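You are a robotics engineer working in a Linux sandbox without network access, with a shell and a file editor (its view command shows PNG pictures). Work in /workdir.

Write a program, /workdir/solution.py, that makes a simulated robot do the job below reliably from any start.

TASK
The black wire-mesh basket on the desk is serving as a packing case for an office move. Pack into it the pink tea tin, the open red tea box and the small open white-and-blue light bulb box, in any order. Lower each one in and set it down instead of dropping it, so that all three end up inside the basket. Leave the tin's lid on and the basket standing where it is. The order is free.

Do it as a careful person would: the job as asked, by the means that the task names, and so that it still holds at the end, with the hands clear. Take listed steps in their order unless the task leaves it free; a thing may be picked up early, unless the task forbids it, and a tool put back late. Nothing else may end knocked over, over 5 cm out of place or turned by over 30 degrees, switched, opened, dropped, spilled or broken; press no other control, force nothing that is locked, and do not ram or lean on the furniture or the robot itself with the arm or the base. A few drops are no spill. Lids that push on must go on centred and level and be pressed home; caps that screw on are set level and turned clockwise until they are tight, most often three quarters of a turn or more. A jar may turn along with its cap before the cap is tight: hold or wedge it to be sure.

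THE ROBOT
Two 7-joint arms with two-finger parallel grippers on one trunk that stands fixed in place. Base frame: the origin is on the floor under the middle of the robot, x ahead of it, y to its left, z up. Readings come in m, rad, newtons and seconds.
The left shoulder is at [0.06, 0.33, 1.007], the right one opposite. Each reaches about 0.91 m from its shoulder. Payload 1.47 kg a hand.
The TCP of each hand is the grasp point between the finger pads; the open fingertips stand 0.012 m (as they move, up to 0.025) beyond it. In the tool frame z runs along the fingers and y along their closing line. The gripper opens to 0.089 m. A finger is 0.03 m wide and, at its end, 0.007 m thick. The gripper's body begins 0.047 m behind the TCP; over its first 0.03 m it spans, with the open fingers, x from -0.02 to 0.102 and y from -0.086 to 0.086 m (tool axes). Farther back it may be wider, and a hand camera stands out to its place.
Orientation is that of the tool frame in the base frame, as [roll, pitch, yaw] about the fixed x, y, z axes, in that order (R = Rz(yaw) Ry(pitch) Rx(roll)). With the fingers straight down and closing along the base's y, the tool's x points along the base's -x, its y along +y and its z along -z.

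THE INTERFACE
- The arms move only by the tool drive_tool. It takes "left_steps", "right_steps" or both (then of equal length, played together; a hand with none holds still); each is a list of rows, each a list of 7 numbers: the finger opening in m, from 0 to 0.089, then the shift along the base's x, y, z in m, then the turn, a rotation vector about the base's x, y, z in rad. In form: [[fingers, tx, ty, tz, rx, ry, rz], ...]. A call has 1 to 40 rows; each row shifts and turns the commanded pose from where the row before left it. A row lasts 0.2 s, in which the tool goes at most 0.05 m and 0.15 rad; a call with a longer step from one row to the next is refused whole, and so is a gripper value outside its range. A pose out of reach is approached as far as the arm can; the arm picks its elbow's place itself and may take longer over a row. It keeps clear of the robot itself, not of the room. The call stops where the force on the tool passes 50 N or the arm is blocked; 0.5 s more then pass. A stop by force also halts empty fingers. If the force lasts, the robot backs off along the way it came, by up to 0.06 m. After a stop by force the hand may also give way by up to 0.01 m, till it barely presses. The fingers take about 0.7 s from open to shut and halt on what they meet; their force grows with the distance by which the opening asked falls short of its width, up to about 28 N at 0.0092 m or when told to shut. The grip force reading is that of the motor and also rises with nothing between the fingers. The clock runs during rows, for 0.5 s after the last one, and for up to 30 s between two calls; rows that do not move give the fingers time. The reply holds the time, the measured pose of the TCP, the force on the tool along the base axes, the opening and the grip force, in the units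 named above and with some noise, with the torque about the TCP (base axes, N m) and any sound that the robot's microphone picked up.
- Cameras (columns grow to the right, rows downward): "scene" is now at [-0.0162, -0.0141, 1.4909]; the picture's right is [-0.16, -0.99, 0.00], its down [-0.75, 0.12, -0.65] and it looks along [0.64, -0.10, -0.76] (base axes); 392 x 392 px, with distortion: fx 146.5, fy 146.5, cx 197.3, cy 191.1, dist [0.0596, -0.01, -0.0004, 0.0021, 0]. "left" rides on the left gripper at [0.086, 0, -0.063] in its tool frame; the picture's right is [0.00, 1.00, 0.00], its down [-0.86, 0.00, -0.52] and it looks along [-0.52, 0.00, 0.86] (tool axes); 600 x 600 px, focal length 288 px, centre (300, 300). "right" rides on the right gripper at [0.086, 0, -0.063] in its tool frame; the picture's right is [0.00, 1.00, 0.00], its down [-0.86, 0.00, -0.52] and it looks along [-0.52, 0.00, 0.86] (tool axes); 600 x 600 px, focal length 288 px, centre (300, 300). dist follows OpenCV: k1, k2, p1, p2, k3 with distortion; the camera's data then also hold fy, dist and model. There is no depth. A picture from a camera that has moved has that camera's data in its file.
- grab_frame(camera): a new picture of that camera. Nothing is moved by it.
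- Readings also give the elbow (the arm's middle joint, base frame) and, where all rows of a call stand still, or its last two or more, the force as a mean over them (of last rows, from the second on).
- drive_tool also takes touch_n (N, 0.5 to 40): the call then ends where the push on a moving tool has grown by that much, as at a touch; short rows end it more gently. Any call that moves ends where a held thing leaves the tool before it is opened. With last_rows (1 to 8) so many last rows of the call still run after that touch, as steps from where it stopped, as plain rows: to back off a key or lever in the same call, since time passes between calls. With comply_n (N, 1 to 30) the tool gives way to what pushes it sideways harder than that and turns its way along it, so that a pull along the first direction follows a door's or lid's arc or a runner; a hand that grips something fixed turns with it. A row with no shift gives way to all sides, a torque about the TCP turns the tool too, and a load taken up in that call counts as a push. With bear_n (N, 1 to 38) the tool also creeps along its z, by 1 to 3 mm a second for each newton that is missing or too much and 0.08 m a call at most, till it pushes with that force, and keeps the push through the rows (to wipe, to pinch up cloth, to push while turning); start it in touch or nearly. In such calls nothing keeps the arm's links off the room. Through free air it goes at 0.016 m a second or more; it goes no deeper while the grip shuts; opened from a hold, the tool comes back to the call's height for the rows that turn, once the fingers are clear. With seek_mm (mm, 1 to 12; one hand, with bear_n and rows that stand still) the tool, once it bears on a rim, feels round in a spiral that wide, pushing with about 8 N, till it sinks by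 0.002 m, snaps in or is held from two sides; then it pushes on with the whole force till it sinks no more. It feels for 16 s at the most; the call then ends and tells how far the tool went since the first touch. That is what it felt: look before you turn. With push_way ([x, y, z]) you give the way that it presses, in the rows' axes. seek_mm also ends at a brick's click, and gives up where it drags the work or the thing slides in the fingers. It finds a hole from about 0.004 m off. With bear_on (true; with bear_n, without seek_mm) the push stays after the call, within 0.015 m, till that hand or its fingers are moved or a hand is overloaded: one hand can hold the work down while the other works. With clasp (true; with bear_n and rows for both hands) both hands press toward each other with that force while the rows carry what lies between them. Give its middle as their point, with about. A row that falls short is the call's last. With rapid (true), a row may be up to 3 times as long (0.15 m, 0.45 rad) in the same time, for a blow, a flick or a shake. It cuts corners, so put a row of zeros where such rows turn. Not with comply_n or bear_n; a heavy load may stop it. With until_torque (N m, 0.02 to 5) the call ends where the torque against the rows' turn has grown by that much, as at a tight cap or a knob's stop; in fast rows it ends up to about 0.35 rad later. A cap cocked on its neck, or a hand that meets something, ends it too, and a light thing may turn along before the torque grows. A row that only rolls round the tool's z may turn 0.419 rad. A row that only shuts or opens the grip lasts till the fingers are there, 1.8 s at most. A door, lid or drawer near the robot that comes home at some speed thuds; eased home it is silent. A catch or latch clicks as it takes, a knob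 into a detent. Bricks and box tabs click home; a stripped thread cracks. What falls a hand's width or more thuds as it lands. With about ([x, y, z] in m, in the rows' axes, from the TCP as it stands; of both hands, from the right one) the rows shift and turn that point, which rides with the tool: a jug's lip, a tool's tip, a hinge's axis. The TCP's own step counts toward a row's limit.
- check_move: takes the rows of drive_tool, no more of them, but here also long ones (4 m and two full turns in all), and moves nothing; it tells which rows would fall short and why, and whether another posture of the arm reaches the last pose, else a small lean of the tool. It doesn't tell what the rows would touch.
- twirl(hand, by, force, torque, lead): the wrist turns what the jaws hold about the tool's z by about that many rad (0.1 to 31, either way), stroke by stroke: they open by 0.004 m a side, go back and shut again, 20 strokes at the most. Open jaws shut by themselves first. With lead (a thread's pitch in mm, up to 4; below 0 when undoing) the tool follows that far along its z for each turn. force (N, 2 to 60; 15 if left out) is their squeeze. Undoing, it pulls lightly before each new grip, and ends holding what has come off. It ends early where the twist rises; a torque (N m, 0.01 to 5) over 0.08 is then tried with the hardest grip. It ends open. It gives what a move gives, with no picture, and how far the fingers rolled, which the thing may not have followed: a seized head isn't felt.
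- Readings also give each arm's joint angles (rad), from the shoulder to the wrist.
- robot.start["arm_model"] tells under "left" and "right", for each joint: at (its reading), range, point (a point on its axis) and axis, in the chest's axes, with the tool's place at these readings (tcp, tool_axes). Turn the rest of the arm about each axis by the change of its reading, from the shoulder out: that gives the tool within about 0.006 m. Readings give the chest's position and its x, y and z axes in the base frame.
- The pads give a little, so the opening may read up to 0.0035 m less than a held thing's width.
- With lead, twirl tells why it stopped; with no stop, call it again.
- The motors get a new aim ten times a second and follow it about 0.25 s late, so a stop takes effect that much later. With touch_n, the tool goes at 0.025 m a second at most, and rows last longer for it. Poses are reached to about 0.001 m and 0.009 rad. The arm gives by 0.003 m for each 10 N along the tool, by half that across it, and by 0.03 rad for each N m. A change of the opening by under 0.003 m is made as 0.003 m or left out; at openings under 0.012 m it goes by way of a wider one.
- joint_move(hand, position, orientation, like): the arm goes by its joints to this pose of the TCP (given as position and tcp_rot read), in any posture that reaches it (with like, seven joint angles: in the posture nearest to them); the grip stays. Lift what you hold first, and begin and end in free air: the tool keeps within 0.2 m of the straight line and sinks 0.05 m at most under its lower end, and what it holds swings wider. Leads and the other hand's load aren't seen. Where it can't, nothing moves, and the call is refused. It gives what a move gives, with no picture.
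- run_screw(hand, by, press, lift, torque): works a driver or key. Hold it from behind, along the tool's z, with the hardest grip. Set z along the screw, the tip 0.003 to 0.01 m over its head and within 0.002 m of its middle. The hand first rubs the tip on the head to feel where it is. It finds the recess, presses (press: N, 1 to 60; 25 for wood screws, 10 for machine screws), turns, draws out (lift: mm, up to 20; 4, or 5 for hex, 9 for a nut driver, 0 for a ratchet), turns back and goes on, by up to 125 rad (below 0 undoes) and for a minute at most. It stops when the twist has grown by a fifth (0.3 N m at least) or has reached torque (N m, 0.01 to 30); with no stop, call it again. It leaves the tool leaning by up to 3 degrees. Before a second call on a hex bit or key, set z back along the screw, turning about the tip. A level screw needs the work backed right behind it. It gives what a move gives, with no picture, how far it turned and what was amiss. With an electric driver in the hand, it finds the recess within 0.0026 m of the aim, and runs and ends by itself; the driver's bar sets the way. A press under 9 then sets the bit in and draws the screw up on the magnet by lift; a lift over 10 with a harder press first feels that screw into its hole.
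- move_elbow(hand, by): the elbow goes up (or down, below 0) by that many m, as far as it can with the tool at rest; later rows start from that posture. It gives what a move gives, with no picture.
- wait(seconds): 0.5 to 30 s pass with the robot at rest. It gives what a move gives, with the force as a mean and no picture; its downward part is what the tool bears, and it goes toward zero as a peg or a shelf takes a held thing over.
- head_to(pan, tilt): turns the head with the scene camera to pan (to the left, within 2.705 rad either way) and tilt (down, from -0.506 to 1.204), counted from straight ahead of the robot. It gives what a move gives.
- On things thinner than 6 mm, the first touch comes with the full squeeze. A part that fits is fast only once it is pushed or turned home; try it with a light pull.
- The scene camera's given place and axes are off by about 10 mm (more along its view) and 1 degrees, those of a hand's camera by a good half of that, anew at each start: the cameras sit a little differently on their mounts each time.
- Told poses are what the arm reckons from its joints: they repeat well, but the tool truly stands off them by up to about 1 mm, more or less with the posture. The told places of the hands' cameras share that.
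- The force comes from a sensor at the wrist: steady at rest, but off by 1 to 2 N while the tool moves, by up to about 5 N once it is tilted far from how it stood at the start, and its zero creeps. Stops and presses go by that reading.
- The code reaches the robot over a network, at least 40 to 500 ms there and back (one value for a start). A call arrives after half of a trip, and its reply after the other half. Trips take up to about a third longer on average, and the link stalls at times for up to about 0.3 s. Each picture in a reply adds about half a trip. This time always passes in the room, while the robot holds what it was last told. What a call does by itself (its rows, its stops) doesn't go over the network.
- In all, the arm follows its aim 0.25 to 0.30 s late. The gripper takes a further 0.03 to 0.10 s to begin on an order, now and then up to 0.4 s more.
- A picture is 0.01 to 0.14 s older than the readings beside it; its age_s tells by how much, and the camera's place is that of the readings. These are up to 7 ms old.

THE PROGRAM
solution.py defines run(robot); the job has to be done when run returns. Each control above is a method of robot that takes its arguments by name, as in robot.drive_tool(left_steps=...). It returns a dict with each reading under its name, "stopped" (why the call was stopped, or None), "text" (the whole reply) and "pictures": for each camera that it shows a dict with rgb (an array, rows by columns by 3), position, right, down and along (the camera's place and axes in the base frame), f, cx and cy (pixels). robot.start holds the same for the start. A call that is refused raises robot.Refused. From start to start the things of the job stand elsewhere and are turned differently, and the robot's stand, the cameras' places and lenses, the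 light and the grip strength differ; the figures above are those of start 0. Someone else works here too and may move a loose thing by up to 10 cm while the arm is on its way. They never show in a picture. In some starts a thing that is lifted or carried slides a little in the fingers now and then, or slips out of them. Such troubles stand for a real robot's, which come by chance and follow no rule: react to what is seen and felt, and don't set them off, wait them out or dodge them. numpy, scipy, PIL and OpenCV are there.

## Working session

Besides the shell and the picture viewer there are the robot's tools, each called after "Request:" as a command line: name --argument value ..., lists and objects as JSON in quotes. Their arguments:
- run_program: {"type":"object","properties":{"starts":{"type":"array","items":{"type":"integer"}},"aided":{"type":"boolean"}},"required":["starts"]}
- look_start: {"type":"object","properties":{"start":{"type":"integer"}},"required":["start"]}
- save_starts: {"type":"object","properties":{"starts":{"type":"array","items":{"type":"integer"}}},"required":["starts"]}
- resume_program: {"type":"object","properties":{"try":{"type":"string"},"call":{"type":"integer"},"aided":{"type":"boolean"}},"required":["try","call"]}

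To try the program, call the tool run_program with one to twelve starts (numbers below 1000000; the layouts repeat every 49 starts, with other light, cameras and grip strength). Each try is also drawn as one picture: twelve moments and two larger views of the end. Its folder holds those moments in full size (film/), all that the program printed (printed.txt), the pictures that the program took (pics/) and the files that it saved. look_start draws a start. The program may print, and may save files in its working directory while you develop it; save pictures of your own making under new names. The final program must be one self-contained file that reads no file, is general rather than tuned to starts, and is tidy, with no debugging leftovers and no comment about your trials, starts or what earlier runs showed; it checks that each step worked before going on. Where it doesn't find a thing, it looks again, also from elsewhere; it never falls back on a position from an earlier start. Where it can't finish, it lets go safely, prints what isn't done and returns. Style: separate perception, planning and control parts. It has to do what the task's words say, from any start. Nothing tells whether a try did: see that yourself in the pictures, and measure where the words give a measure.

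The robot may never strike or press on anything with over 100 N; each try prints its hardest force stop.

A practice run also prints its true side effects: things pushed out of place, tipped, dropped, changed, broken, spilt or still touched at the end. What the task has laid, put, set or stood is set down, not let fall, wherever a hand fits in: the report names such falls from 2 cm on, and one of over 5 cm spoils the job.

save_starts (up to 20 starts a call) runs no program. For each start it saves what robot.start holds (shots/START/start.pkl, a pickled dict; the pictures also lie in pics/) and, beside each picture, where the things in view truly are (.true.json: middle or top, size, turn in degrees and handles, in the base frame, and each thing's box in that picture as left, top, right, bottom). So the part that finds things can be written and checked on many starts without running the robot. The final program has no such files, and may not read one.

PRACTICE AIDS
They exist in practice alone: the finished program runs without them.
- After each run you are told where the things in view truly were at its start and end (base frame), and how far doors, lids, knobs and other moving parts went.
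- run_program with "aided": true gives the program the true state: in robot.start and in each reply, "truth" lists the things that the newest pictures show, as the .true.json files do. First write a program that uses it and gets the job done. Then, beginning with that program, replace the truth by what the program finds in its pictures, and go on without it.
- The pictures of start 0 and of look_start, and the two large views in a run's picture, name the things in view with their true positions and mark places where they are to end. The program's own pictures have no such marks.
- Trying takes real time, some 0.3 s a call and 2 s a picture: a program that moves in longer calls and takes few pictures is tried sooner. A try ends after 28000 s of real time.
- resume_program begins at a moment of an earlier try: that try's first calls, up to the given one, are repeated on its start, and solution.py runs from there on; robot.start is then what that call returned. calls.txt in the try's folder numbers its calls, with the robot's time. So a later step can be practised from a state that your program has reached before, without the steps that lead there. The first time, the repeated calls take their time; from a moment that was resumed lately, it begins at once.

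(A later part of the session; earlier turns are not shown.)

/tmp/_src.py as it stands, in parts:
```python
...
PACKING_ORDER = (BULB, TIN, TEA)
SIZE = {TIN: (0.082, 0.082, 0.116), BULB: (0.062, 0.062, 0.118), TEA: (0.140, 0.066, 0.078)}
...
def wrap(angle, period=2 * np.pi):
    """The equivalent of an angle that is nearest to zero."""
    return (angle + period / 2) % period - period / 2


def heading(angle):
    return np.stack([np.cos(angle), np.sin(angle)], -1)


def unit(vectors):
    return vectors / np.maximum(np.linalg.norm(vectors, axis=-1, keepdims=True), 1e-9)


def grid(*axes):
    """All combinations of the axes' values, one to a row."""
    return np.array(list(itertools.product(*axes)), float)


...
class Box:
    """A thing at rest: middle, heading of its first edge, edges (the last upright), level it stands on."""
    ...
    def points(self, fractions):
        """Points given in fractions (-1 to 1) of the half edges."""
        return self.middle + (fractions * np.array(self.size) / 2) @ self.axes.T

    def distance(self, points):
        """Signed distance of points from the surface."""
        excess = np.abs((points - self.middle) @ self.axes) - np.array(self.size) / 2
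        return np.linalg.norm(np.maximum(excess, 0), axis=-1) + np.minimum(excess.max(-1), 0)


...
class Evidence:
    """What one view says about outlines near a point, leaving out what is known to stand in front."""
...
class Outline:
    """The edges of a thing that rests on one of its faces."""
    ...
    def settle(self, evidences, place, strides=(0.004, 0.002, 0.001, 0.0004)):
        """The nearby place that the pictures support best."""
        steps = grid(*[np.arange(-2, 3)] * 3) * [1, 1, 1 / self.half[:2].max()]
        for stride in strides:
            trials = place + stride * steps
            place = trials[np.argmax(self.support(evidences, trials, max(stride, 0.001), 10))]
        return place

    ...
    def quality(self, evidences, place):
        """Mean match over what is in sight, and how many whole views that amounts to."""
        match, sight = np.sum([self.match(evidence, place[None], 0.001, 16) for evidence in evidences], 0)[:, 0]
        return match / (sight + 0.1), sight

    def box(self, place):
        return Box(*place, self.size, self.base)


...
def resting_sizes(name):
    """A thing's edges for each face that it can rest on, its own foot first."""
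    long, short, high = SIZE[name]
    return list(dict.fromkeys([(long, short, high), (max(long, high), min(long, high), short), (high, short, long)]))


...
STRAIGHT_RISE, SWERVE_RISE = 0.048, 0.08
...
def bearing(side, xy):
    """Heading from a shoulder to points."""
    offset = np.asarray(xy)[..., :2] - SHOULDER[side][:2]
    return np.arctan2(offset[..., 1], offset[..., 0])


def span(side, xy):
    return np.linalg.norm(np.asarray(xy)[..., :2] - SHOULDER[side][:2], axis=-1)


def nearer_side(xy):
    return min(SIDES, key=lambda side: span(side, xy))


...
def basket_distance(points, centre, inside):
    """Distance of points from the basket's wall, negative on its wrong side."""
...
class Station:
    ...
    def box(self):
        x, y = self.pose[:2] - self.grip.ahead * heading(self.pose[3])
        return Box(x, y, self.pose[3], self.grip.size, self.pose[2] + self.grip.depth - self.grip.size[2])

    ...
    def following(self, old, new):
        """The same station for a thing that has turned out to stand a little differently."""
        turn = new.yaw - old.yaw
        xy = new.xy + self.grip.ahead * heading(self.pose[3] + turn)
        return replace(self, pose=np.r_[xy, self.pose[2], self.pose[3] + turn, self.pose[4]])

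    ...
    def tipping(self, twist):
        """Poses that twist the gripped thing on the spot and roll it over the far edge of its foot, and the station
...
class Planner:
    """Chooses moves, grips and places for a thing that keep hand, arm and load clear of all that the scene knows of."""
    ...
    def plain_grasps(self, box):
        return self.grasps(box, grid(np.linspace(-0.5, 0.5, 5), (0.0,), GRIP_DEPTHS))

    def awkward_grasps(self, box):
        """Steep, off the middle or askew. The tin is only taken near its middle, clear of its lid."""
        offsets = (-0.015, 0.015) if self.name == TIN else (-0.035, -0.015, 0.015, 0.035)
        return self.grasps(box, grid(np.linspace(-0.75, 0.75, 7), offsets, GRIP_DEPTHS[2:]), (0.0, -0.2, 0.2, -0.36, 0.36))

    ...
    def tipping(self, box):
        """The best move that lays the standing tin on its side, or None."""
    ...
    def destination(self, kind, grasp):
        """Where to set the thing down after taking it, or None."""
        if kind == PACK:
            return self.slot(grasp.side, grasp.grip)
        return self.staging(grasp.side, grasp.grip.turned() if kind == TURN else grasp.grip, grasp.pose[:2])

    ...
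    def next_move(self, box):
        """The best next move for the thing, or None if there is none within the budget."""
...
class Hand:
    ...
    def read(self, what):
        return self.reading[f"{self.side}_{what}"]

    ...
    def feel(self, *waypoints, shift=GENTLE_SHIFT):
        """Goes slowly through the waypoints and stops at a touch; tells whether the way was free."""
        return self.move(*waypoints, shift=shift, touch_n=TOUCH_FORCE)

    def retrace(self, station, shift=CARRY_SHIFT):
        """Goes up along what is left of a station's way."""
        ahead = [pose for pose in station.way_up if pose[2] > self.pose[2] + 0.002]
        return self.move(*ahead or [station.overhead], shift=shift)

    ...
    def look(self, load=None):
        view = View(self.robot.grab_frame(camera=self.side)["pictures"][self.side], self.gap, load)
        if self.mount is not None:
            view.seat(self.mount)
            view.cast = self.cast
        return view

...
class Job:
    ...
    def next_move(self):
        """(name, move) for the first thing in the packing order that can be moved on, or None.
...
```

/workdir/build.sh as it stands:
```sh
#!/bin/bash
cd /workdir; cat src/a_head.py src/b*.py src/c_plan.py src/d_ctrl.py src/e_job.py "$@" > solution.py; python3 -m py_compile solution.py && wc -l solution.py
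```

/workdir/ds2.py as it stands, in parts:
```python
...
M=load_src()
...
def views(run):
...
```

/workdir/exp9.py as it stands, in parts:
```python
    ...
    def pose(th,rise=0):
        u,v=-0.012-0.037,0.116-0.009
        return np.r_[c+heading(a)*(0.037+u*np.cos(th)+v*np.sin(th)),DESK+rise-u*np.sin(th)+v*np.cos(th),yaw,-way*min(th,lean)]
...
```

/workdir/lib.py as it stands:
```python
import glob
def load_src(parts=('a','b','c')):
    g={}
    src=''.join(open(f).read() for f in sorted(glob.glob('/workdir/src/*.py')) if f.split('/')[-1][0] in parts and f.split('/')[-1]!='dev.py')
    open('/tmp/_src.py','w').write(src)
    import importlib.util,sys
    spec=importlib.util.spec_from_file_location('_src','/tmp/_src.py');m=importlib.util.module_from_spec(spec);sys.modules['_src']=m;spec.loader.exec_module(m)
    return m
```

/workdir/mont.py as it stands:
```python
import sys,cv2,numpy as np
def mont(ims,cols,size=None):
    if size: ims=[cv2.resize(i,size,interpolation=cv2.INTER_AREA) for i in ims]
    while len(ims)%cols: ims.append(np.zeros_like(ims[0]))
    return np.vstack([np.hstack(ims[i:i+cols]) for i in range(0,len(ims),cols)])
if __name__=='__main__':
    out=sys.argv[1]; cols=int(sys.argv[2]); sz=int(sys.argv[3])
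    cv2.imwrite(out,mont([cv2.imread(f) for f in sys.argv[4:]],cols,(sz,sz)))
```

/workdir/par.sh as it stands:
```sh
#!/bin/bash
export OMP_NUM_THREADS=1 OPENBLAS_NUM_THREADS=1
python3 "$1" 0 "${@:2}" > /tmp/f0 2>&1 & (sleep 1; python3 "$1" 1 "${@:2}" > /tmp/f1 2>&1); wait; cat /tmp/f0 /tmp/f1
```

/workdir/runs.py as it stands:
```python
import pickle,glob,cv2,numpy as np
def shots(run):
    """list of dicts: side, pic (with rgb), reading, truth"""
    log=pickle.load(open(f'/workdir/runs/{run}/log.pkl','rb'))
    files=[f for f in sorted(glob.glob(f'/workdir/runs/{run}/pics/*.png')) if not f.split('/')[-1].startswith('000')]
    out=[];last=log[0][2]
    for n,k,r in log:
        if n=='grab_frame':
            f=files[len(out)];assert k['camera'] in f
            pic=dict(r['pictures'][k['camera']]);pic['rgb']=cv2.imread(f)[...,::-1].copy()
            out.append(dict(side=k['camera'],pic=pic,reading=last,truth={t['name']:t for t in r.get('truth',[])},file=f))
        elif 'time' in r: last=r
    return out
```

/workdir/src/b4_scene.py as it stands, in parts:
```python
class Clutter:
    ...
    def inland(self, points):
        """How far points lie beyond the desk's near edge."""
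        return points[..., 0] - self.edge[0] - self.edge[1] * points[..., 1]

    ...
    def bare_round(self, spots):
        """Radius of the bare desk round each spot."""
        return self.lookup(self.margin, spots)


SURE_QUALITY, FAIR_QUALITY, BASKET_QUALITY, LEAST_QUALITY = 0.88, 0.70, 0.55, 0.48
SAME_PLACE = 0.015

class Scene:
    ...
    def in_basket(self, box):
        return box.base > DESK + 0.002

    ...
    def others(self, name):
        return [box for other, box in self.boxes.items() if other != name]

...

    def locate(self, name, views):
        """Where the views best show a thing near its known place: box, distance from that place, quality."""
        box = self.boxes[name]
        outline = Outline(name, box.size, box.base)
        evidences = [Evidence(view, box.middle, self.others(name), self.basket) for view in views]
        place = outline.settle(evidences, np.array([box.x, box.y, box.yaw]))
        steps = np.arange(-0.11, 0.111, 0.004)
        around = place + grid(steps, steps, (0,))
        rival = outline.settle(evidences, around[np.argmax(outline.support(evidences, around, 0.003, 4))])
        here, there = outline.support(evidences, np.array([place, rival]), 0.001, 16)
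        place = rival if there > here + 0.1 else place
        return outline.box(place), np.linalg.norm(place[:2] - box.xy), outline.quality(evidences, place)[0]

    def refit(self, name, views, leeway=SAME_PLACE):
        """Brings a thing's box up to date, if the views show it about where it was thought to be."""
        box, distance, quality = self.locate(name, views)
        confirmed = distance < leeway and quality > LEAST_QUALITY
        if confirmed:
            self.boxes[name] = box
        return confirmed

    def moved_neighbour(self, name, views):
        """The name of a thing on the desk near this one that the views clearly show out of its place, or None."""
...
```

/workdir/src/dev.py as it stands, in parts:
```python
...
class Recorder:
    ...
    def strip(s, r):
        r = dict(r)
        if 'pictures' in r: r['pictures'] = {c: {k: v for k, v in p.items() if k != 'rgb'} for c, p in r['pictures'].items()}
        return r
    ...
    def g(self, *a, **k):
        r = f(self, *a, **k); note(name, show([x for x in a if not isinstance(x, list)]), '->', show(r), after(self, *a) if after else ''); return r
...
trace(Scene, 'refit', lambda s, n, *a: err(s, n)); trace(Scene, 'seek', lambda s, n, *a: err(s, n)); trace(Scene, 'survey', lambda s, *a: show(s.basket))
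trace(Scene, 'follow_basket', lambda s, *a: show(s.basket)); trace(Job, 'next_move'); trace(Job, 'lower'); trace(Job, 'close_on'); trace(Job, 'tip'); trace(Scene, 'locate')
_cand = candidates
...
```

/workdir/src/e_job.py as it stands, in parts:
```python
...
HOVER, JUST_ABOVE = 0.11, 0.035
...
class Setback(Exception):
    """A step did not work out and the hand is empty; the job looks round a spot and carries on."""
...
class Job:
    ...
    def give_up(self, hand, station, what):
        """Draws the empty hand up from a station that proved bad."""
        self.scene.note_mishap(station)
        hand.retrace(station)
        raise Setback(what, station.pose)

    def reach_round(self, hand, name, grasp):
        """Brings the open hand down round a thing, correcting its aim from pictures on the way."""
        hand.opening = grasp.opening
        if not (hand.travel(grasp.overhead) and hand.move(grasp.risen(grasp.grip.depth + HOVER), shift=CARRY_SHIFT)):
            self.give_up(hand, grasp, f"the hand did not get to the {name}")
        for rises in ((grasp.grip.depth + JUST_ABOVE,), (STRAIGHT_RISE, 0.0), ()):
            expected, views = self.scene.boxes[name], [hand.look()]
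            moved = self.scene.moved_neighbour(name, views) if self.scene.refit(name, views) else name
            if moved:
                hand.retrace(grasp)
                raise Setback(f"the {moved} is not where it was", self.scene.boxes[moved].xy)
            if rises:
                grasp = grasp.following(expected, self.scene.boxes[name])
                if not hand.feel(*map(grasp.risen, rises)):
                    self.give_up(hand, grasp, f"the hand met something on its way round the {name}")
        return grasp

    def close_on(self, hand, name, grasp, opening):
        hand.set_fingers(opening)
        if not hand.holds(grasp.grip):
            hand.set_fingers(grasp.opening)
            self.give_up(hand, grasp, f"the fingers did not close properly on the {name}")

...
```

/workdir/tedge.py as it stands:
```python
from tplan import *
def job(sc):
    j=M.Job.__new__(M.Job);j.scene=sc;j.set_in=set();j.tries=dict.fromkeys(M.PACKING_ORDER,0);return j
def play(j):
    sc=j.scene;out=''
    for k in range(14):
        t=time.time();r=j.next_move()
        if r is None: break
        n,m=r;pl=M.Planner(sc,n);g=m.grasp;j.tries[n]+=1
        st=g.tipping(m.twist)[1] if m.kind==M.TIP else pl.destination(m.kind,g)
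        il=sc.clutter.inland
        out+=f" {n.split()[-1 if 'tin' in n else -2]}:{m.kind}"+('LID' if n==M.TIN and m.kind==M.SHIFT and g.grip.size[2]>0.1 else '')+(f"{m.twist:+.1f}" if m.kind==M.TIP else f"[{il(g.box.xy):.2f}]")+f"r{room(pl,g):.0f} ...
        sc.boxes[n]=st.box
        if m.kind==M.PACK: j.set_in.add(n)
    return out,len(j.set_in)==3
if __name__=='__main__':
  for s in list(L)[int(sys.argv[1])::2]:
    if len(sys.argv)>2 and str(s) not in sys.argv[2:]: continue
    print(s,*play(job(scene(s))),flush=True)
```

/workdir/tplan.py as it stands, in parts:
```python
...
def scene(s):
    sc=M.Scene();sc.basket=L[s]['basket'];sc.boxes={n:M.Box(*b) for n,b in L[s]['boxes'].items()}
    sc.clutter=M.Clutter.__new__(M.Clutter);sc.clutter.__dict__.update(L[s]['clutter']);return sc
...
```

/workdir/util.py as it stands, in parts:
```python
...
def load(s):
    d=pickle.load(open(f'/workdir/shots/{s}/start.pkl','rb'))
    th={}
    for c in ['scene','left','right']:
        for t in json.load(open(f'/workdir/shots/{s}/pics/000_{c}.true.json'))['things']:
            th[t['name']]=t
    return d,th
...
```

```bash
cd /workdir && cat > tlast.py <<'EOF'
import sys,re
from ds2 import *
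# last looks: from dev.txt, the locate lines that follow two looks at the same thing
runs=sorted(r.split('/')[1] for r in glob.glob('runs/*/dev.txt') if r.split('/')[1][:3] in sys.argv[2:])
rows=[]
for run in runs[int(sys.argv[1])::2]:
    log=pickle.load(open(f'runs/{run}/log.pkl','rb'));idx=[i for i,(n,k,r) in enumerate(log) if n=='grab_frame']
    S=dict(zip(idx,views(run)));lines=open(f'runs/{run}/dev.txt').read().split('\n');name=None;bk=None
    for l in lines:
        m=re.search(r'(survey|follow_basket).*\[ ?(-?[\d.]+) +(-?[\d.]+) *\]$',l)
        if m: bk=np.array([float(m[2]),float(m[3])])
        m=re.search(r'next_move \[\] -> \[([a-z ]+),(\w+) .*?(left|right)\[(.*?)\]',l)
        if m: name,kind,pitch,k=m[1],m[2],float(m[4].split()[4]),0;continue
        if 'SETBACK' in l or 'close_on' in l: name=None
        m=name and re.search(r'#(\d+) refit \[%s\] -> (\w+) Box\((.*?),(.*?),(.*?),h(.*?),b(.*?)\) err\[(.*?)\]'%name,l)
        if m:
            k+=1;i=int(m[1])
            if k>=2:
                s=S[i];size=[z for z in M.resting_sizes(name) if abs(z[2]-prev[3])<1e-3][0]
                o=M.Outline(name,size,prev[4]);place=np.array([prev[0],prev[1],np.radians(prev[2])]);ev=[M.Evidence(s['view'],o.box(place).middle,(),bk)]
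                q0,sight=o.quality(ev,place);p=o.settle(ev,place);q,_=o.quality(ev,p)
                p2=o.settle(ev,place,(0.002,0.001));q2,_=o.quality(ev,p2)
                t=s['truth'].get(name);e=np.linalg.norm(place[:2]-t['centre'][:2]) if t else -1;e2=np.linalg.norm(p[:2]-t['centre'][:2]) if t else -1
                print(run,k,name.split()[-1 if 'tin' in name else -2],size[2],kind,pitch,m[2],f'sight {sight:.2f} q0 {q0:.2f} q2 {q2:.2f} q {q:.2f} drift {np.linalg.norm(p[:2]-place[:2])*1000:.0f} err {e*1000:.0f}>{e2*1000:.0f}')
            prev=[float(m[j]) for j in (3,4,5,6,7)]
EOF
./par.sh tlast.py 021 022 023 > /tmp/last.txt; wc -l /tmp/last.txt; awk '$2==3' /tmp/last.txt | sort -k9,9n | head -40;  awk '$7=="False"' /tmp/last.txt
```

```text
362 /tmp/last.txt
021_start7 3 bulb 0.118 pack 0.25 True sight 0.26 q0 0.70 q2 0.84 q 0.85 drift 1 err 2>1
022_start19 3 tea 0.078 pack 0.25 True sight 0.35 q0 0.85 q2 1.02 q 1.08 drift 5 err 1>6
022_start4 3 bulb 0.118 shift 0.0 True sight 0.35 q0 0.92 q2 1.04 q 1.07 drift 1 err 0>1
023_start33 3 tea 0.078 pack 0.25 True sight 0.37 q0 0.49 q2 1.00 q 1.02 drift 4 err 4>2
023_start32 3 tea 0.078 pack 0.25 True sight 0.39 q0 1.04 q2 0.98 q 0.66 drift 12 err 1>11
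021_start7 3 tea 0.078 pack 0.0 True sight 0.40 q0 0.56 q2 0.79 q 0.85 drift 4 err 1>3
022_start21 3 tea 0.078 pack 0.25 True sight 0.40 q0 0.23 q2 0.95 q 0.70 drift 10 err 4>13
022_start4 3 tea 0.078 pack 0.0 True sight 0.40 q0 0.87 q2 0.89 q 0.90 drift 7 err 2>5
021_start21 3 tin 0.116 shift 0.0 True sight 0.46 q0 0.70 q2 0.84 q 0.81 drift 8 err 1>8
023_start30 3 tea 0.078 pack 0.25 True sight 0.47 q0 0.78 q2 0.95 q 0.75 drift 10 err 1>10
021_start14 3 tin 0.116 shift 0.0 True sight 0.48 q0 1.09 q2 1.26 q 1.22 drift 2 err 1>2
021_start5 3 tea 0.078 pack 0.25 True sight 0.49 q0 0.81 q2 1.04 q 1.01 drift 1 err 4>3
022_start16 3 bulb 0.118 pack 0.25 True sight 0.49 q0 0.71 q2 0.84 q 0.85 drift 2 err 1>1
022_start16 3 tea 0.078 pack 0.0 True sight 0.51 q0 0.41 q2 0.81 q 0.80 drift 3 err 4>2
022_start19 3 bulb 0.118 pack 0.25 True sight 0.51 q0 0.86 q2 0.86 q 0.89 drift 0 err 1>2
022_start21 3 bulb 0.118 pack 0.25 True sight 0.51 q0 0.87 q2 0.82 q 0.86 drift 0 err 0>0
022_start27 3 tea 0.078 pack 0.25 True sight 0.51 q0 0.71 q2 0.96 q 0.86 drift 10 err 2>8
023_start22 3 tin 0.082 pack 0.25 True sight 0.51 q0 0.51 q2 0.80 q 0.81 drift 3 err 2>3
021_start7 3 tin 0.082 pack 0.25 True sight 0.52 q0 0.70 q2 0.80 q 0.80 drift 1 err 2>2
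021_start2 3 bulb 0.118 pack 0.25 True sight 0.53 q0 0.64 q2 0.90 q 0.95 drift 2 err 3>3
022_start28 3 bulb 0.118 pack 0.25 True sight 0.53 q0 0.61 q2 0.85 q 0.90 drift 2 err 2>1
021_start14 3 bulb 0.118 shift -0.5 True sight 0.54 q0 1.12 q2 1.10 q 1.11 drift 1 err 2>3
022_start28 3 tea 0.078 pack 0.0 True sight 0.54 q0 0.85 q2 0.81 q 0.83 drift 1 err 3>3
023_start33 3 bulb 0.118 pack 0.25 True sight 0.54 q0 0.53 q2 0.78 q 0.81 drift 2 err 2>1
023_start35 3 bulb 0.062 turn -0.65 True sight 0.54 q0 0.36 q2 0.63 q 0.66 drift 10 err 1>9
023_start34 3 bulb 0.118 pack 0.25 True sight 0.55 q0 0.48 q2 0.77 q 0.80 drift 3 err 2>4
021_start1 3 tea 0.078 shift 0.0 True sight 0.56 q0 0.56 q2 0.78 q 0.82 drift 3 err 3>1
022_start16 3 tin 0.082 pack 0.0 True sight 0.56 q0 0.38 q2 0.62 q 0.65 drift 6 err 1>4
023_start22 3 bulb 0.118 pack 0.25 True sight 0.56 q0 0.97 q2 0.97 q 0.97 drift 0 err 1>1
023_start30 3 bulb 0.118 pack 0.25 True sight 0.56 q0 0.41 q2 0.72 q 0.72 drift 6 err 2>7
021_start5 3 bulb 0.118 pack 0.25 True sight 0.57 q0 0.60 q2 0.83 q 0.84 drift 2 err 1>3
023_start35 3 tea 0.078 pack 0.0 True sight 0.57 q0 0.33 q2 0.78 q 0.78 drift 2 err 2>4
021_start1 3 tin 0.082 pack 0.5 True sight 0.58 q0 1.26 q2 1.29 q 1.39 drift 1 err 1>1
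021_start14 3 bulb 0.118 pack 0.25 True sight 0.58 q0 0.78 q2 0.94 q 0.94 drift 1 err 2>3
021_start9 3 tea 0.078 pack 0.0 True sight 0.58 q0 0.60 q2 0.83 q 0.88 drift 3 err 4>3
022_start14 3 tea 0.078 pack 0.0 True sight 0.58 q0 0.90 q2 0.91 q 0.93 drift 7 err 4>3
022_start4 3 bulb 0.118 pack 0.25 True sight 0.58 q0 0.99 q2 1.04 q 1.07 drift 0 err 2>2
023_start22 3 tea 0.078 pack 0.0 True sight 0.58 q0 0.33 q2 0.95 q 0.98 drift 4 err 4>1
023_start30 3 tea 0.078 shift 0.0 True sight 0.58 q0 0.73 q2 0.92 q 0.96 drift 1 err 4>3
021_start1 3 tin 0.082 shift 0.0 True sight 0.59 q0 0.61 q2 0.70 q 0.71 drift 6 err 2>4
021_start5 2 bulb 0.118 pack 0.25 False sight 1.00 q0 0.05 q2 0.15 q 0.19 drift 7 err 56>63
022_start14 2 bulb 0.118 pack 0.0 False sight 1.00 q0 -0.05 q2 0.07 q 0.12 drift 13 err 82>71
023_start22 3 bulb 0.062 turn -0.65 False sight 0.81 q0 0.33 q2 0.51 q 0.71 drift 16 err 5>12
023_start30 3 bulb 0.062 turn -0.65 False sight 0.60 q0 0.52 q2 0.59 q 0.64 drift 4 err 1>5
023_start30 3 bulb 0.062 turn -0.65 False sight 0.60 q0 0.52 q2 0.41 q 0.48 drift 2 err 1>3
021_start14 2 bulb 0.118 pack 0.0 False sight 1.00 q0 -0.04 q2 0.03 q 0.13 drift 11 err 83>72
021_start2 2 bulb 0.118 pack 0.0 False sight 1.00 q0 -0.01 q2 0.11 q 0.20 drift 13 err 102>112
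022_start19 2 bulb 0.118 pack 0.25 False sight 1.00 q0 0.08 q2 0.18 q 0.22 drift 7 err 70>72
022_start29 2 bulb 0.118 pack 0.25 False sight 1.00 q0 -0.04 q2 0.10 q 0.30 drift 13 err 72>60
022_start8 2 bulb 0.118 shift 0.0 False sight 1.00 q0 -0.09 q2 0.10 q 0.22 drift 9 err 75>79
023_start32 2 bulb 0.062 turn -0.65 False sight 1.00 q0 -0.06 q2 0.21 q 0.21 drift 8 err 60>55
023_start9 3 bulb 0.062 turn -0.65 False sight 0.84 q0 0.55 q2 0.63 q 0.65 drift 15 err 4>12
023_start9 3 bulb 0.062 turn -0.65 False sight 0.87 q0 0.21 q2 0.67 q 0.64 drift 16 err 4>12
023_start9 3 bulb 0.062 turn -0.65 False sight 0.87 q0 0.44 q2 0.60 q 0.65 drift 15 err 4>11
023_start9 3 bulb 0.062 turn -0.65 False sight 0.86 q0 0.40 q2 0.61 q 0.64 drift 16 err 4>12
```

```bash
cd /workdir && python3 - <<'EOF'
import numpy as np,re,collections
R=collections.defaultdict(list)
for l in open('/tmp/last.txt'):
    w=l.split()
    if len(w)<19: continue
    a,b=map(float,w[-1].split('>'))
    if a>30: continue
    R[w[1],w[2],w[3]].append((a,b,float(w[12]),float(w[14])))
for k,v in sorted(R.items()):
    v=np.array(v);print(k,len(v),'err before',v[:,0].mean().round(1),v[:,0].max(),'after',v[:,1].mean().round(1),v[:,1].max(),'q2 min',np.sort(v[:,2])[:3],'q min',np.sort(v[:,3])[:3])
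EOF
grep -h -B8 "not where" runs/01[3-9]*/dev.txt runs/02[0-2]*/dev.txt | grep -c "not where"; python3 - <<'EOF'
import glob,re
# at which look were real moves noticed?
import collections
C=collections.Counter()
for f in sorted(glob.glob('/workdir/runs/0[12]*/dev.txt')):
    k=0
    for l in open(f):
        if 'next_move' in l or ' plan' in l: k=0
        m=re.search(r'refit \[[a-z ]+\] -> (\w+) .*err\[ *(\S+) +(\S+?) *\]',l)
        if m:
            k+=1
            if m[1]=='False' and abs(float(m[2]))+abs(float(m[3]))>25 and k<=3: C[k]+=1;print(f.split('/')[-2],k,l.strip()[:130]) if k==3 else 0;k=10
print(C)
EOF
```

```text
('2', 'bulb', '0.062') 17 err before 2.2 4.0 after 2.5 4.0 q2 min [0.69 0.71 0.73] q min [0.7  0.72 0.75]
('2', 'bulb', '0.118') 41 err before 1.5 4.0 after 1.6 4.0 q2 min [0.66 0.68 0.7 ] q min [0.67 0.7  0.71]
('2', 'tea', '0.078') 44 err before 2.4 6.0 after 2.6 4.0 q2 min [0.69 0.73 0.74] q min [0.71 0.72 0.74]
('2', 'tin', '0.082') 41 err before 2.2 4.0 after 2.2 4.0 q2 min [0.66 0.82 0.82] q min [0.67 0.82 0.84]
('2', 'tin', '0.116') 34 err before 0.9 2.0 after 1.1 3.0 q2 min [0.97 0.99 1.02] q min [0.97 1.01 1.03]
('3', 'bulb', '0.062') 17 err before 2.6 5.0 after 6.5 12.0 q2 min [0.41 0.48 0.51] q min [0.48 0.54 0.61]
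('3', 'bulb', '0.118') 41 err before 1.4 3.0 after 2.2 11.0 q2 min [0.55 0.67 0.68] q min [0.55 0.64 0.67]
('3', 'tea', '0.078') 44 err before 2.5 4.0 after 3.2 13.0 q2 min [0.7  0.7  0.73] q min [0.66 0.7  0.74]
('3', 'tin', '0.082') 41 err before 2.2 4.0 after 2.7 6.0 q2 min [0.51 0.55 0.61] q min [0.58 0.62 0.62]
('3', 'tin', '0.116') 34 err before 1.1 2.0 after 1.8 8.0 q2 min [0.75 0.8  0.84] q min [0.75 0.81 0.81]
21
Counter({2: 18})
```

```bash
cd /workdir && sed -e 's/if k>=2:/if k==3:/' -e 's/^                print(run,k.*$/                yaw=s["reading"][s["side"]+"_tcp_rot"][2];qs=[o.quality(ev,o.settle(ev,place+np.r_[d*M.heading(yaw),0],(0.002,0.001)))[0] for d in (0.02,-0.02,0.04,-0.04,0.07,-0.07)];print(name.split()[-1 if "tin" in name else -2],size[2],round(q2,2),*np.round(qs,2))/' tlast.py > tlast2.py && ./par.sh tlast2.py 022 023 > /tmp/last2.txt; python3 - <<'EOF'
import numpy as np,collections
R=collections.defaultdict(list)
for l in open('/tmp/last2.txt'):
    w=l.split();R[w[0],w[1]].append(list(map(float,w[2:])))
for k,v in R.items():
    v=np.array(v);print(k,len(v),'min true',v[:,0].min(),'median',np.median(v,0).round(2),'share<.4',(v<.4).mean(0).round(2),'<.5',(v<.5).mean(0).round(2))
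EOF
```

```text
('bulb', '0.118') 23 min true 0.55 median [0.85 0.23 0.23 0.1  0.2  0.09 0.08] share<.4 [0.   1.   0.91 1.   1.   1.   1.  ] <.5 [0.   1.   0.96 1.   1.   1.   1.  ]
('tea', '0.078') 25 min true 0.78 median [0.93 0.3  0.22 0.14 0.08 0.02 0.24] share<.4 [0.   0.84 1.   0.92 1.   1.   0.6 ] <.5 [0.   0.92 1.   0.96 1.   1.   0.92]
('tin', '0.116') 20 min true 0.92 median [1.22 0.36 0.26 0.16 0.15 0.31 0.31] share<.4 [0.   0.55 0.8  1.   0.95 0.75 0.8 ] <.5 [0.   0.8  0.95 1.   1.   0.85 1.  ]
('tin', '0.082') 26 min true 0.51 median [0.72 0.2  0.24 0.26 0.34 0.15 0.26] share<.4 [0.   0.96 0.58 0.85 0.65 0.96 0.85] <.5 [0.   0.96 0.69 1.   0.88 1.   0.92]
('bulb', '0.062') 17 min true 0.41 median [0.63 0.24 0.38 0.08 0.46 0.   0.19] share<.4 [0.   0.94 0.53 0.88 0.47 0.94 0.88] <.5 [0.12 0.94 0.53 0.88 0.53 1.   0.94]
```

```bash
cd /workdir && python3 - <<'EOF'
p='src/b4_scene.py'; s=open(p).read()
s=s.replace('''SURE_QUALITY, FAIR_QUALITY, BASKET_QUALITY, LEAST_QUALITY = 0.88, 0.70, 0.55, 0.48
''','''SURE_QUALITY, FAIR_QUALITY, BASKET_QUALITY, LEAST_QUALITY, GLIMPSE_QUALITY = 0.88, 0.70, 0.55, 0.48, 0.38
''')
s=s.replace('''    def locate(self, name, views):
        """Where the views best show a thing near its known place: box, distance from that place, quality."""
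        box = self.boxes[name]
        outline = Outline(name, box.size, box.base)
        evidences = [Evidence(view, box.middle, self.others(name), self.basket) for view in views]
        place = outline.settle(evidences, np.array([box.x, box.y, box.yaw]))
''','''    def fitting(self, name, views):
        """A known thing's outline, the views' evidence about it, and its place."""
        box = self.boxes[name]
        evidences = [Evidence(view, box.middle, self.others(name), self.basket) for view in views]
        return Outline(name, box.size, box.base), evidences, np.array([box.x, box.y, box.yaw])

    def glimpses(self, name, views):
        """Whether close views, which hold only a part of a thing, agree with its known place."""
        outline, evidences, known = self.fitting(name, views)
        return outline.quality(evidences, outline.settle(evidences, known, (0.002, 0.001)))[0] > GLIMPSE_QUALITY

    def locate(self, name, views):
        """Where the views best show a thing near its known place: box, distance from that place, quality."""
        outline, evidences, known = self.fitting(name, views)
        place = outline.settle(evidences, known)
''')
s=s.replace('''np.linalg.norm(place[:2] - box.xy), outline.quality''','''np.linalg.norm((place - known)[:2]), outline.quality''')
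open(p,'w').write(s)
p='src/e_job.py'; s=open(p).read()
old=s[s.index('        for rises in ((grasp.grip.depth + JUST_ABOVE,)'):s.index('    def close_on')]
new='''        for rises in ((grasp.grip.depth + JUST_ABOVE,), (STRAIGHT_RISE, 0.0)):
            expected, views = self.scene.boxes[name], [hand.look()]
            moved = self.scene.moved_neighbour(name, views) if self.scene.refit(name, views) else name
            if moved:
                hand.retrace(grasp)
                raise Setback(f"the {moved} is not where it was", self.scene.boxes[moved].xy)
            grasp = grasp.following(expected, self.scene.boxes[name])
            if not hand.feel(*map(grasp.risen, rises)):
                self.give_up(hand, grasp, f"the hand met something on its way round the {name}")
        if not self.scene.glimpses(name, [hand.look()]):
            self.give_up(hand, grasp, f"the {name} is not seen between the fingers")
        return grasp

'''
s=s.replace(old,new)
open(p,'w').write(s)
EOF
sed -i "s/trace(Scene, 'locate')/trace(Scene, 'locate'); trace(Scene, 'glimpses')/" src/dev.py; ./build.sh src/dev.py
cat > tplan4.py <<'EOF'
# whole-job planning after a disturbance of one thing
from tedge import *
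par=int(sys.argv[1]);mode=sys.argv[2];names=[M.PACKING_ORDER[int(c)] for c in sys.argv[3]];rng=np.random.default_rng(par+int(sys.argv[4]))
def legal(sc,n,b,gap=0.005):
    p=b.points(M.grid(np.linspace(-1,1,7),np.linspace(-1,1,7),(-1,1)))
    if M.basket_distance(p,sc.basket,False).min()<gap: return False
    if any(o.distance(p).min()<gap for k,o in sc.boxes.items() if k!=n and not sc.in_basket(o)): return False
    return sc.clutter.inland(b.middle)>0.015 and sc.clutter.bare_round(p).min()>0
bad=tot=0
for s in list(L)[par::2]:
  for n in names:
    sc=scene(s);b=sc.boxes[n];j=job(sc)
    for k in M.PACKING_ORDER[:M.PACKING_ORDER.index(n)]:
        sc.boxes[k]=M.Box(*sc.basket,0.0,M.SIZE[k],M.BASKET_FLOOR) if k==M.BULB else M.Box(*sc.basket,0.0,(0.116,0.082,0.082),0.873);j.set_in.add(k)
    for k in M.PACKING_ORDER[M.PACKING_ORDER.index(n)+1:]:
        if n==M.BULB: j.tries[k]=99;j.set_in.add(k)
    for k in range(300):
        if mode=='move':
            d=rng.uniform(.04,.10)*M.heading(rng.uniform(0,6.3));nb=M.replace(b,x=b.x+d[0],y=b.y+d[1])
        elif mode=='near':
            d=rng.uniform(.04,.10)*M.unit(sc.basket-b.xy+rng.normal(size=2)*.03);nb=M.replace(b,x=b.x+d[0],y=b.y+d[1])
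        elif mode=='wall':
            d=rng.uniform(.14,.22)*M.unit(M.unit(b.xy-sc.basket)+rng.normal(size=2)*.3)+sc.basket;sz=M.resting_sizes(n);nb=M.Box(*d,rng.uniform(0,3.14),sz[{M.TEA:0,M.TIN:1}.get(n,rng.integers(2))])
        else:
            d=rng.uniform(.0,.12)*M.heading(rng.uniform(0,6.3));sz=M.resting_sizes(n);nb=M.Box(b.x+d[0],b.y+d[1],rng.uniform(0,3.14),sz[rng.integers(1,len(sz))])
        if legal(sc,n,nb): break
    else: continue
    sc.boxes[n]=nb;out,ok=play(j);tot+=1
    if not ok or 'LID' in out or '-v' in sys.argv:
        bad+=not ok;print(s,n[-6:],np.round([nb.x,nb.y,nb.yaw],3),nb.size[2],'bk',sc.basket.round(2),round(np.linalg.norm(nb.xy-sc.basket),3),'span',[round(float(M.span(a,nb.xy)),2) for a in M.SIDES],out,flush=True)
print('bad',bad,'of',tot)
EOF
time ./par.sh tplan4.py move 012 1
```

```text
1557 solution.py
22 ea tin [ 0.59  -0.068  1.259] 0.116 bk [0.59 0.12] 0.188 span [0.66, 0.59]  tea:pack[0.09]r34c0.9 tin:shiftLID[0.22]r31c13.6t67 tin:tip+0.0r21c2.5 tin:pack[0.13]r31c0.3
bad 0 of 57
1 ea tin [ 0.763 -0.029  0.888] 0.116 bk [0.55 0.23] 0.336 span [0.79, 0.76]  tea:shift[0.12]r34c2.7 tea:pack[0.10]r23c0.6 tin:shiftLID[0.34]r75c15.0t45 tin:tip+0.0r91c2.3 tin:pack[0.14]r33c0.3
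15 ea tin [ 0.749 -0.539  0.366] 0.116 bk [ 0.6  -0.14] 0.43 span [1.11, 0.72]  tea:pack[0.06]r34c0.7 tin:shiftLID[0.28]r69c13.4 tin:tip+0.0r91c2.0 tin:pack[0.15]r38c0.0
17 ea tin [ 0.635 -0.266  0.122] 0.116 bk [ 0.6  -0.09] 0.177 span [0.83, 0.58]  tea:pack[0.23]r34c0.6 tin:shiftLID[0.22]r27c12.8 tin:tip+0.0r31c2.0 tin:pack[0.20]r38c0.0
bad 0 of 54
real	2m0.851s
user	3m36.207s
sys	0m0.135s
```

```bash
cd /workdir && time timeout 560 ./par.sh tplan4.py near 012 2
```

```text
4 ea tin [ 0.56  -0.365  0.244] 0.116 bk [ 0.54 -0.19] 0.172 span [0.86, 0.5]  tea:pack[0.12]r34c0.6 tin:shiftLID[0.19]r21c12.8 tin:tip+0.0r78c2.0 tin:pack[0.16]r38c0.0
8 ea tin [ 0.595 -0.248  0.829] 0.116 bk [ 0.64 -0.07] 0.179 span [0.79, 0.54]  tea:pack[0.11]r34c0.7 tin:shiftLID[0.17]r15c13.7 tin:tip+0.0r23c2.1 tin:pack[0.15]r38c0.1
14 ea tin [ 0.512 -0.38   1.205] 0.116 bk [ 0.53 -0.21] 0.171 span [0.84, 0.45]  tea:pack[0.07]r34c0.7 tin:shiftLID[0.09]r17c13.7 tin:tip+0.0r73c2.3 tin:pack[0.13]r38c0.1
18 ea tin [ 0.64  -0.238  0.   ] 0.116 bk [ 0.55 -0.08] 0.18 span [0.81, 0.59]  tea:pack[0.13]r34c0.5 tin:shiftLID[0.22]r16c13.2 tin:tip+0.0r44c2.0 tin:pack[0.20]r38c0.0
20 ea tin [ 0.588 -0.135  0.634] 0.116 bk [0.63 0.05] 0.19 span [0.7, 0.56]  tea:pack[0.10]r48c2.1 tin:shiftLID[0.17]r24c14.6t28 tin:tip+0.0r85c2.2 tin:pack[0.16]r38c0.2
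bad 0 of 57
17 ea tin [ 0.601 -0.266  0.122] 0.116 bk [ 0.6  -0.09] 0.173 span [0.81, 0.55]  tea:pack[0.23]r34c0.6 tin:shiftLID[0.18]r23c12.8 tin:tip+0.0r26c2.0 tin:pack[0.18]r38c0.0
21 ea tin [ 0.644 -0.257 -0.039] 0.116 bk [ 0.63 -0.09] 0.165 span [0.83, 0.59]  tea:pack[0.12]r34c0.7 tin:shiftLID[0.17]r15c13.3 tin:tip+0.0r24c2.1 tin:pack[0.15]r38c0.1
bad 0 of 53
real	1m37.699s
user	2m25.202s
sys	0m0.100s
```

```bash
cd /workdir && time timeout 560 ./par.sh tplan4.py wall 012 3
```

```text
6 ea box [0.707 0.003 2.336] 0.078 bk [0.65 0.19] 0.2 span [0.72, 0.73] 
12 ea tin [ 0.763 -0.157  0.004] 0.082 bk [ 0.56 -0.09] 0.21 span [0.85, 0.72]  tea:pack[0.08]r34c0.7
14 ea tin [ 0.511 -0.387  2.693] 0.082 bk [ 0.53 -0.21] 0.178 span [0.85, 0.45]  tea:pack[0.07]r34c0.7
18 ea tin [ 0.625 -0.232  0.589] 0.082 bk [ 0.55 -0.08] 0.167 span [0.8, 0.57]  tea:pack[0.13]r18c0.7
20 ea tin [ 0.667 -0.14   0.438] 0.082 bk [0.63 0.05] 0.193 span [0.77, 0.64]  tea:pack[0.10]r48c2.1
24 ea tin [ 0.535 -0.172  2.964] 0.082 bk [0.55 0.  ] 0.174 span [0.69, 0.5]  tea:pack[0.24]r32c0.5
26 ea tin [ 0.647 -0.352  3.02 ] 0.082 bk [ 0.63 -0.16] 0.191 span [0.9, 0.59]  tea:pack[0.08]r34c0.7
30 ea tin [ 0.681 -0.069  3.06 ] 0.082 bk [0.67 0.13] 0.197 span [0.74, 0.67]  tea:shift[0.09]r34c3.0 tea:pack[0.08]r34c0.9
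32 ea tin [0.586 0.013 0.571] 0.082 bk [0.51 0.17] 0.176 span [0.61, 0.63]  tea:pack[0.06]r12c2.1
34 ea tin [0.512 0.181 2.984] 0.082 bk [0.58 0.35] 0.187 span [0.48, 0.68]  tea:pack[0.13]r34c1.0
bad 10 of 57
17 ea tin [ 0.539 -0.261  2.78 ] 0.082 bk [ 0.6  -0.09] 0.178 span [0.76, 0.48]  tea:pack[0.23]r34c0.6
23 ea tin [ 0.696 -0.015  2.123] 0.082 bk [0.63 0.17] 0.201 span [0.72, 0.71]  tea:shift[0.20]r34c3.0 tea:pack[0.07]r27c0.9
31 ea box [ 0.421 -0.082  2.714] 0.078 bk [0.52 0.05] 0.161 span [0.55, 0.44] 
bad 3 of 54
real	1m17.593s
user	2m9.463s
sys	0m0.090s
```

```bash
cd /workdir && cat > tplan5.py <<'EOF'
# after the planned tip (and any shift): where could a slipped tin land, and is there a plan from there?
from tedge import *
import copy
LAND=[(.005,0)]*0+[(.053,.019),(.053,-.019),(-.01,.09),(-.01,-.09),(.051,.06),(.051,-.06),(.053,.091),(.053,-.091),(.033,0)]
def legal(sc,n,b,gap=0.002):
    p=b.points(M.grid(np.linspace(-1,1,7),np.linspace(-1,1,7),(-1,1)))
    return M.basket_distance(p,sc.basket,False).min()>gap and not any(o.distance(p).min()<gap for k,o in sc.boxes.items() if k!=n and not sc.in_basket(o))
bad=off=tot=0
for s in list(L)[int(sys.argv[1])::2]:
    sc=scene(s);j=job(sc);way=None;line=''
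    for k in range(14):
        n,m=j.next_move();pl=M.Planner(sc,n);g=m.grasp;j.tries[n]+=1
        if n==M.TIN and m.kind!=M.TIP:
            b=sc.boxes[n];res=''
            for a,c in LAND:
                d=a*way+c*np.array([-way[1],way[0]])+0.5*g.swerve
                for f in (1,.8,.6,.4,.2,0):
                    nb=M.replace(b,x=b.x+f*d[0],y=b.y+f*d[1])
                    if legal(sc,n,nb): break
                tot+=1
                if sc.clutter.inland(nb.xy)<0.01: res+='F';off+=1;continue
                s2=copy.copy(sc);s2.boxes=dict(sc.boxes);s2.boxes[n]=nb;p2=M.Planner(s2,n)
                ok=bool(p2.plain_grasps(nb) or p2.awkward_grasps(nb))
                if not ok and M.TEA in s2.boxes and not s2.in_basket(s2.boxes[M.TEA]):
                    del s2.boxes[M.TEA];p2=M.Planner(s2,n);ok=bool(p2.plain_grasps(nb) or p2.awkward_grasps(nb))
                res+='.' if ok else 'X';bad+=not ok
            line+=f" {m.kind} d{np.linalg.norm(b.xy-sc.basket):.2f} in{sc.clutter.inland(b.xy):.2f} {res}"
        st=g.tipping(m.twist)[1] if m.kind==M.TIP else pl.destination(m.kind,g)
        if m.kind==M.TIP: way=M.unit(st.box.xy-sc.boxes[n].xy)
        elif n==M.TIN: t=st.pose[3]-g.pose[3];way=np.array([[np.cos(t),-np.sin(t)],[np.sin(t),np.cos(t)]])@way
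        sc.boxes[n]=st.box
        if m.kind==M.PACK:
            j.set_in.add(n)
            if n==M.TIN: break
    print(s,line,flush=True)
print('noplan',bad,'off',off,'of',tot)
EOF
time ./par.sh tplan5.py | sort -n
```

```text
0  pack d0.37 in0.29 .........
noplan 8 off 2 of 180
noplan 8 off 4 of 198
1  pack d0.28 in0.18 .........
2  pack d0.34 in0.21 ..X...X..
3  pack d0.51 in0.17 .........
4  pack d0.31 in0.21 .........
5  pack d0.66 in0.20 .........
6  shift d0.50 in0.14 ......... pack d0.44 in0.08 .........
7  pack d0.37 in0.15 .........
8  pack d0.31 in0.21 .........
9  pack d0.40 in0.22 .........
10  shift d0.45 in0.23 ......... pack d0.24 in0.06 ...F.F.F.
11  pack d0.26 in0.26 .........
12  pack d0.35 in0.26 ..X...X..
13  pack d0.35 in0.15 .........
14  pack d0.29 in0.12 .........
15  pack d0.42 in0.22 ..X.X.X..
16  pack d0.33 in0.19 .........
17  pack d0.23 in0.11 ...X.....
18  pack d0.34 in0.26 ..X...X..
19  pack d0.35 in0.22 .......X.
20  pack d0.34 in0.22 .........
21  pack d0.33 in0.20 .........
22  pack d0.34 in0.24 .........
23  shift d0.26 in0.14 .....X.X. pack d0.29 in0.07 ......F..
24  pack d0.56 in0.19 .........
25  pack d0.27 in0.18 .......X.
26  pack d0.44 in0.17 .........
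27  shift d0.52 in0.23 ......... pack d0.22 in0.08 ......F..
28  pack d0.53 in0.23 .........
29  pack d0.37 in0.21 .........
30  shift d0.59 in0.21 ......... pack d0.28 in0.08 .....XFX.
31  pack d0.42 in0.17 .........
32  pack d0.41 in0.24 .........
33  pack d0.32 in0.17 .........
34  pack d0.37 in0.13 .........
35  pack d0.41 in0.14 .........
39  pack d0.36 in0.16 .........
real	1m2.632s
user	2m0.499s
sys	0m0.113s
```

```bash
cd /workdir && python3 - <<'EOF'
s=open('tplan5.py').read()
s=s.replace("res+='.' if ok else 'X';bad+=not ok","""res+='.' if ok else f"(X db{np.linalg.norm(nb.xy-sc.basket):.2f} sp{min(M.span(a,nb.xy) for a in M.SIDES):.2f} ang{M.wrap(nb.yaw-M.bearing(M.nearer_side(nb.xy),nb.xy),np.pi):.1f})";bad+=not ok""")
s=s.replace("for s in list(L)[int(sys.argv[1])::2]:","for s in [2,12,15,17,18,19,23,25,30][int(sys.argv[1])::2]:")
open('tplan6.py','w').write(s)
EOF
time ./par.sh tplan6.py | sort -n
```

```text
noplan 11 off 2 of 63
noplan 5 off 0 of 36
2  pack d0.34 in0.21 ..(X db0.37 sp0.72 ang1.6)...(X db0.43 sp0.72 ang-1.5)..
12  pack d0.35 in0.26 ..(X db0.39 sp0.71 ang-1.5)...(X db0.44 sp0.72 ang-1.4)..
15  pack d0.42 in0.22 ..(X db0.45 sp0.75 ang-1.4).(X db0.49 sp0.73 ang-1.3).(X db0.51 sp0.76 ang-1.3)..
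17  pack d0.23 in0.11 ...(X db0.17 sp0.50 ang-0.3).....
18  pack d0.34 in0.26 ..(X db0.38 sp0.71 ang-1.5)...(X db0.43 sp0.72 ang-1.4)..
19  pack d0.35 in0.22 .......(X db0.32 sp0.74 ang-1.0).
23  shift d0.26 in0.14 .....(X db0.18 sp0.63 ang-1.0).(X db0.17 sp0.64 ang0.0). pack d0.29 in0.07 ......F..
25  pack d0.27 in0.18 .......(X db0.17 sp0.55 ang-0.9).
30  shift d0.59 in0.21 ......... pack d0.28 in0.08 .....(X db0.20 sp0.56 ang-1.3)F(X db0.17 sp0.59 ang-0.2).
real	0m20.459s
user	0m28.966s
sys	0m0.125s
```

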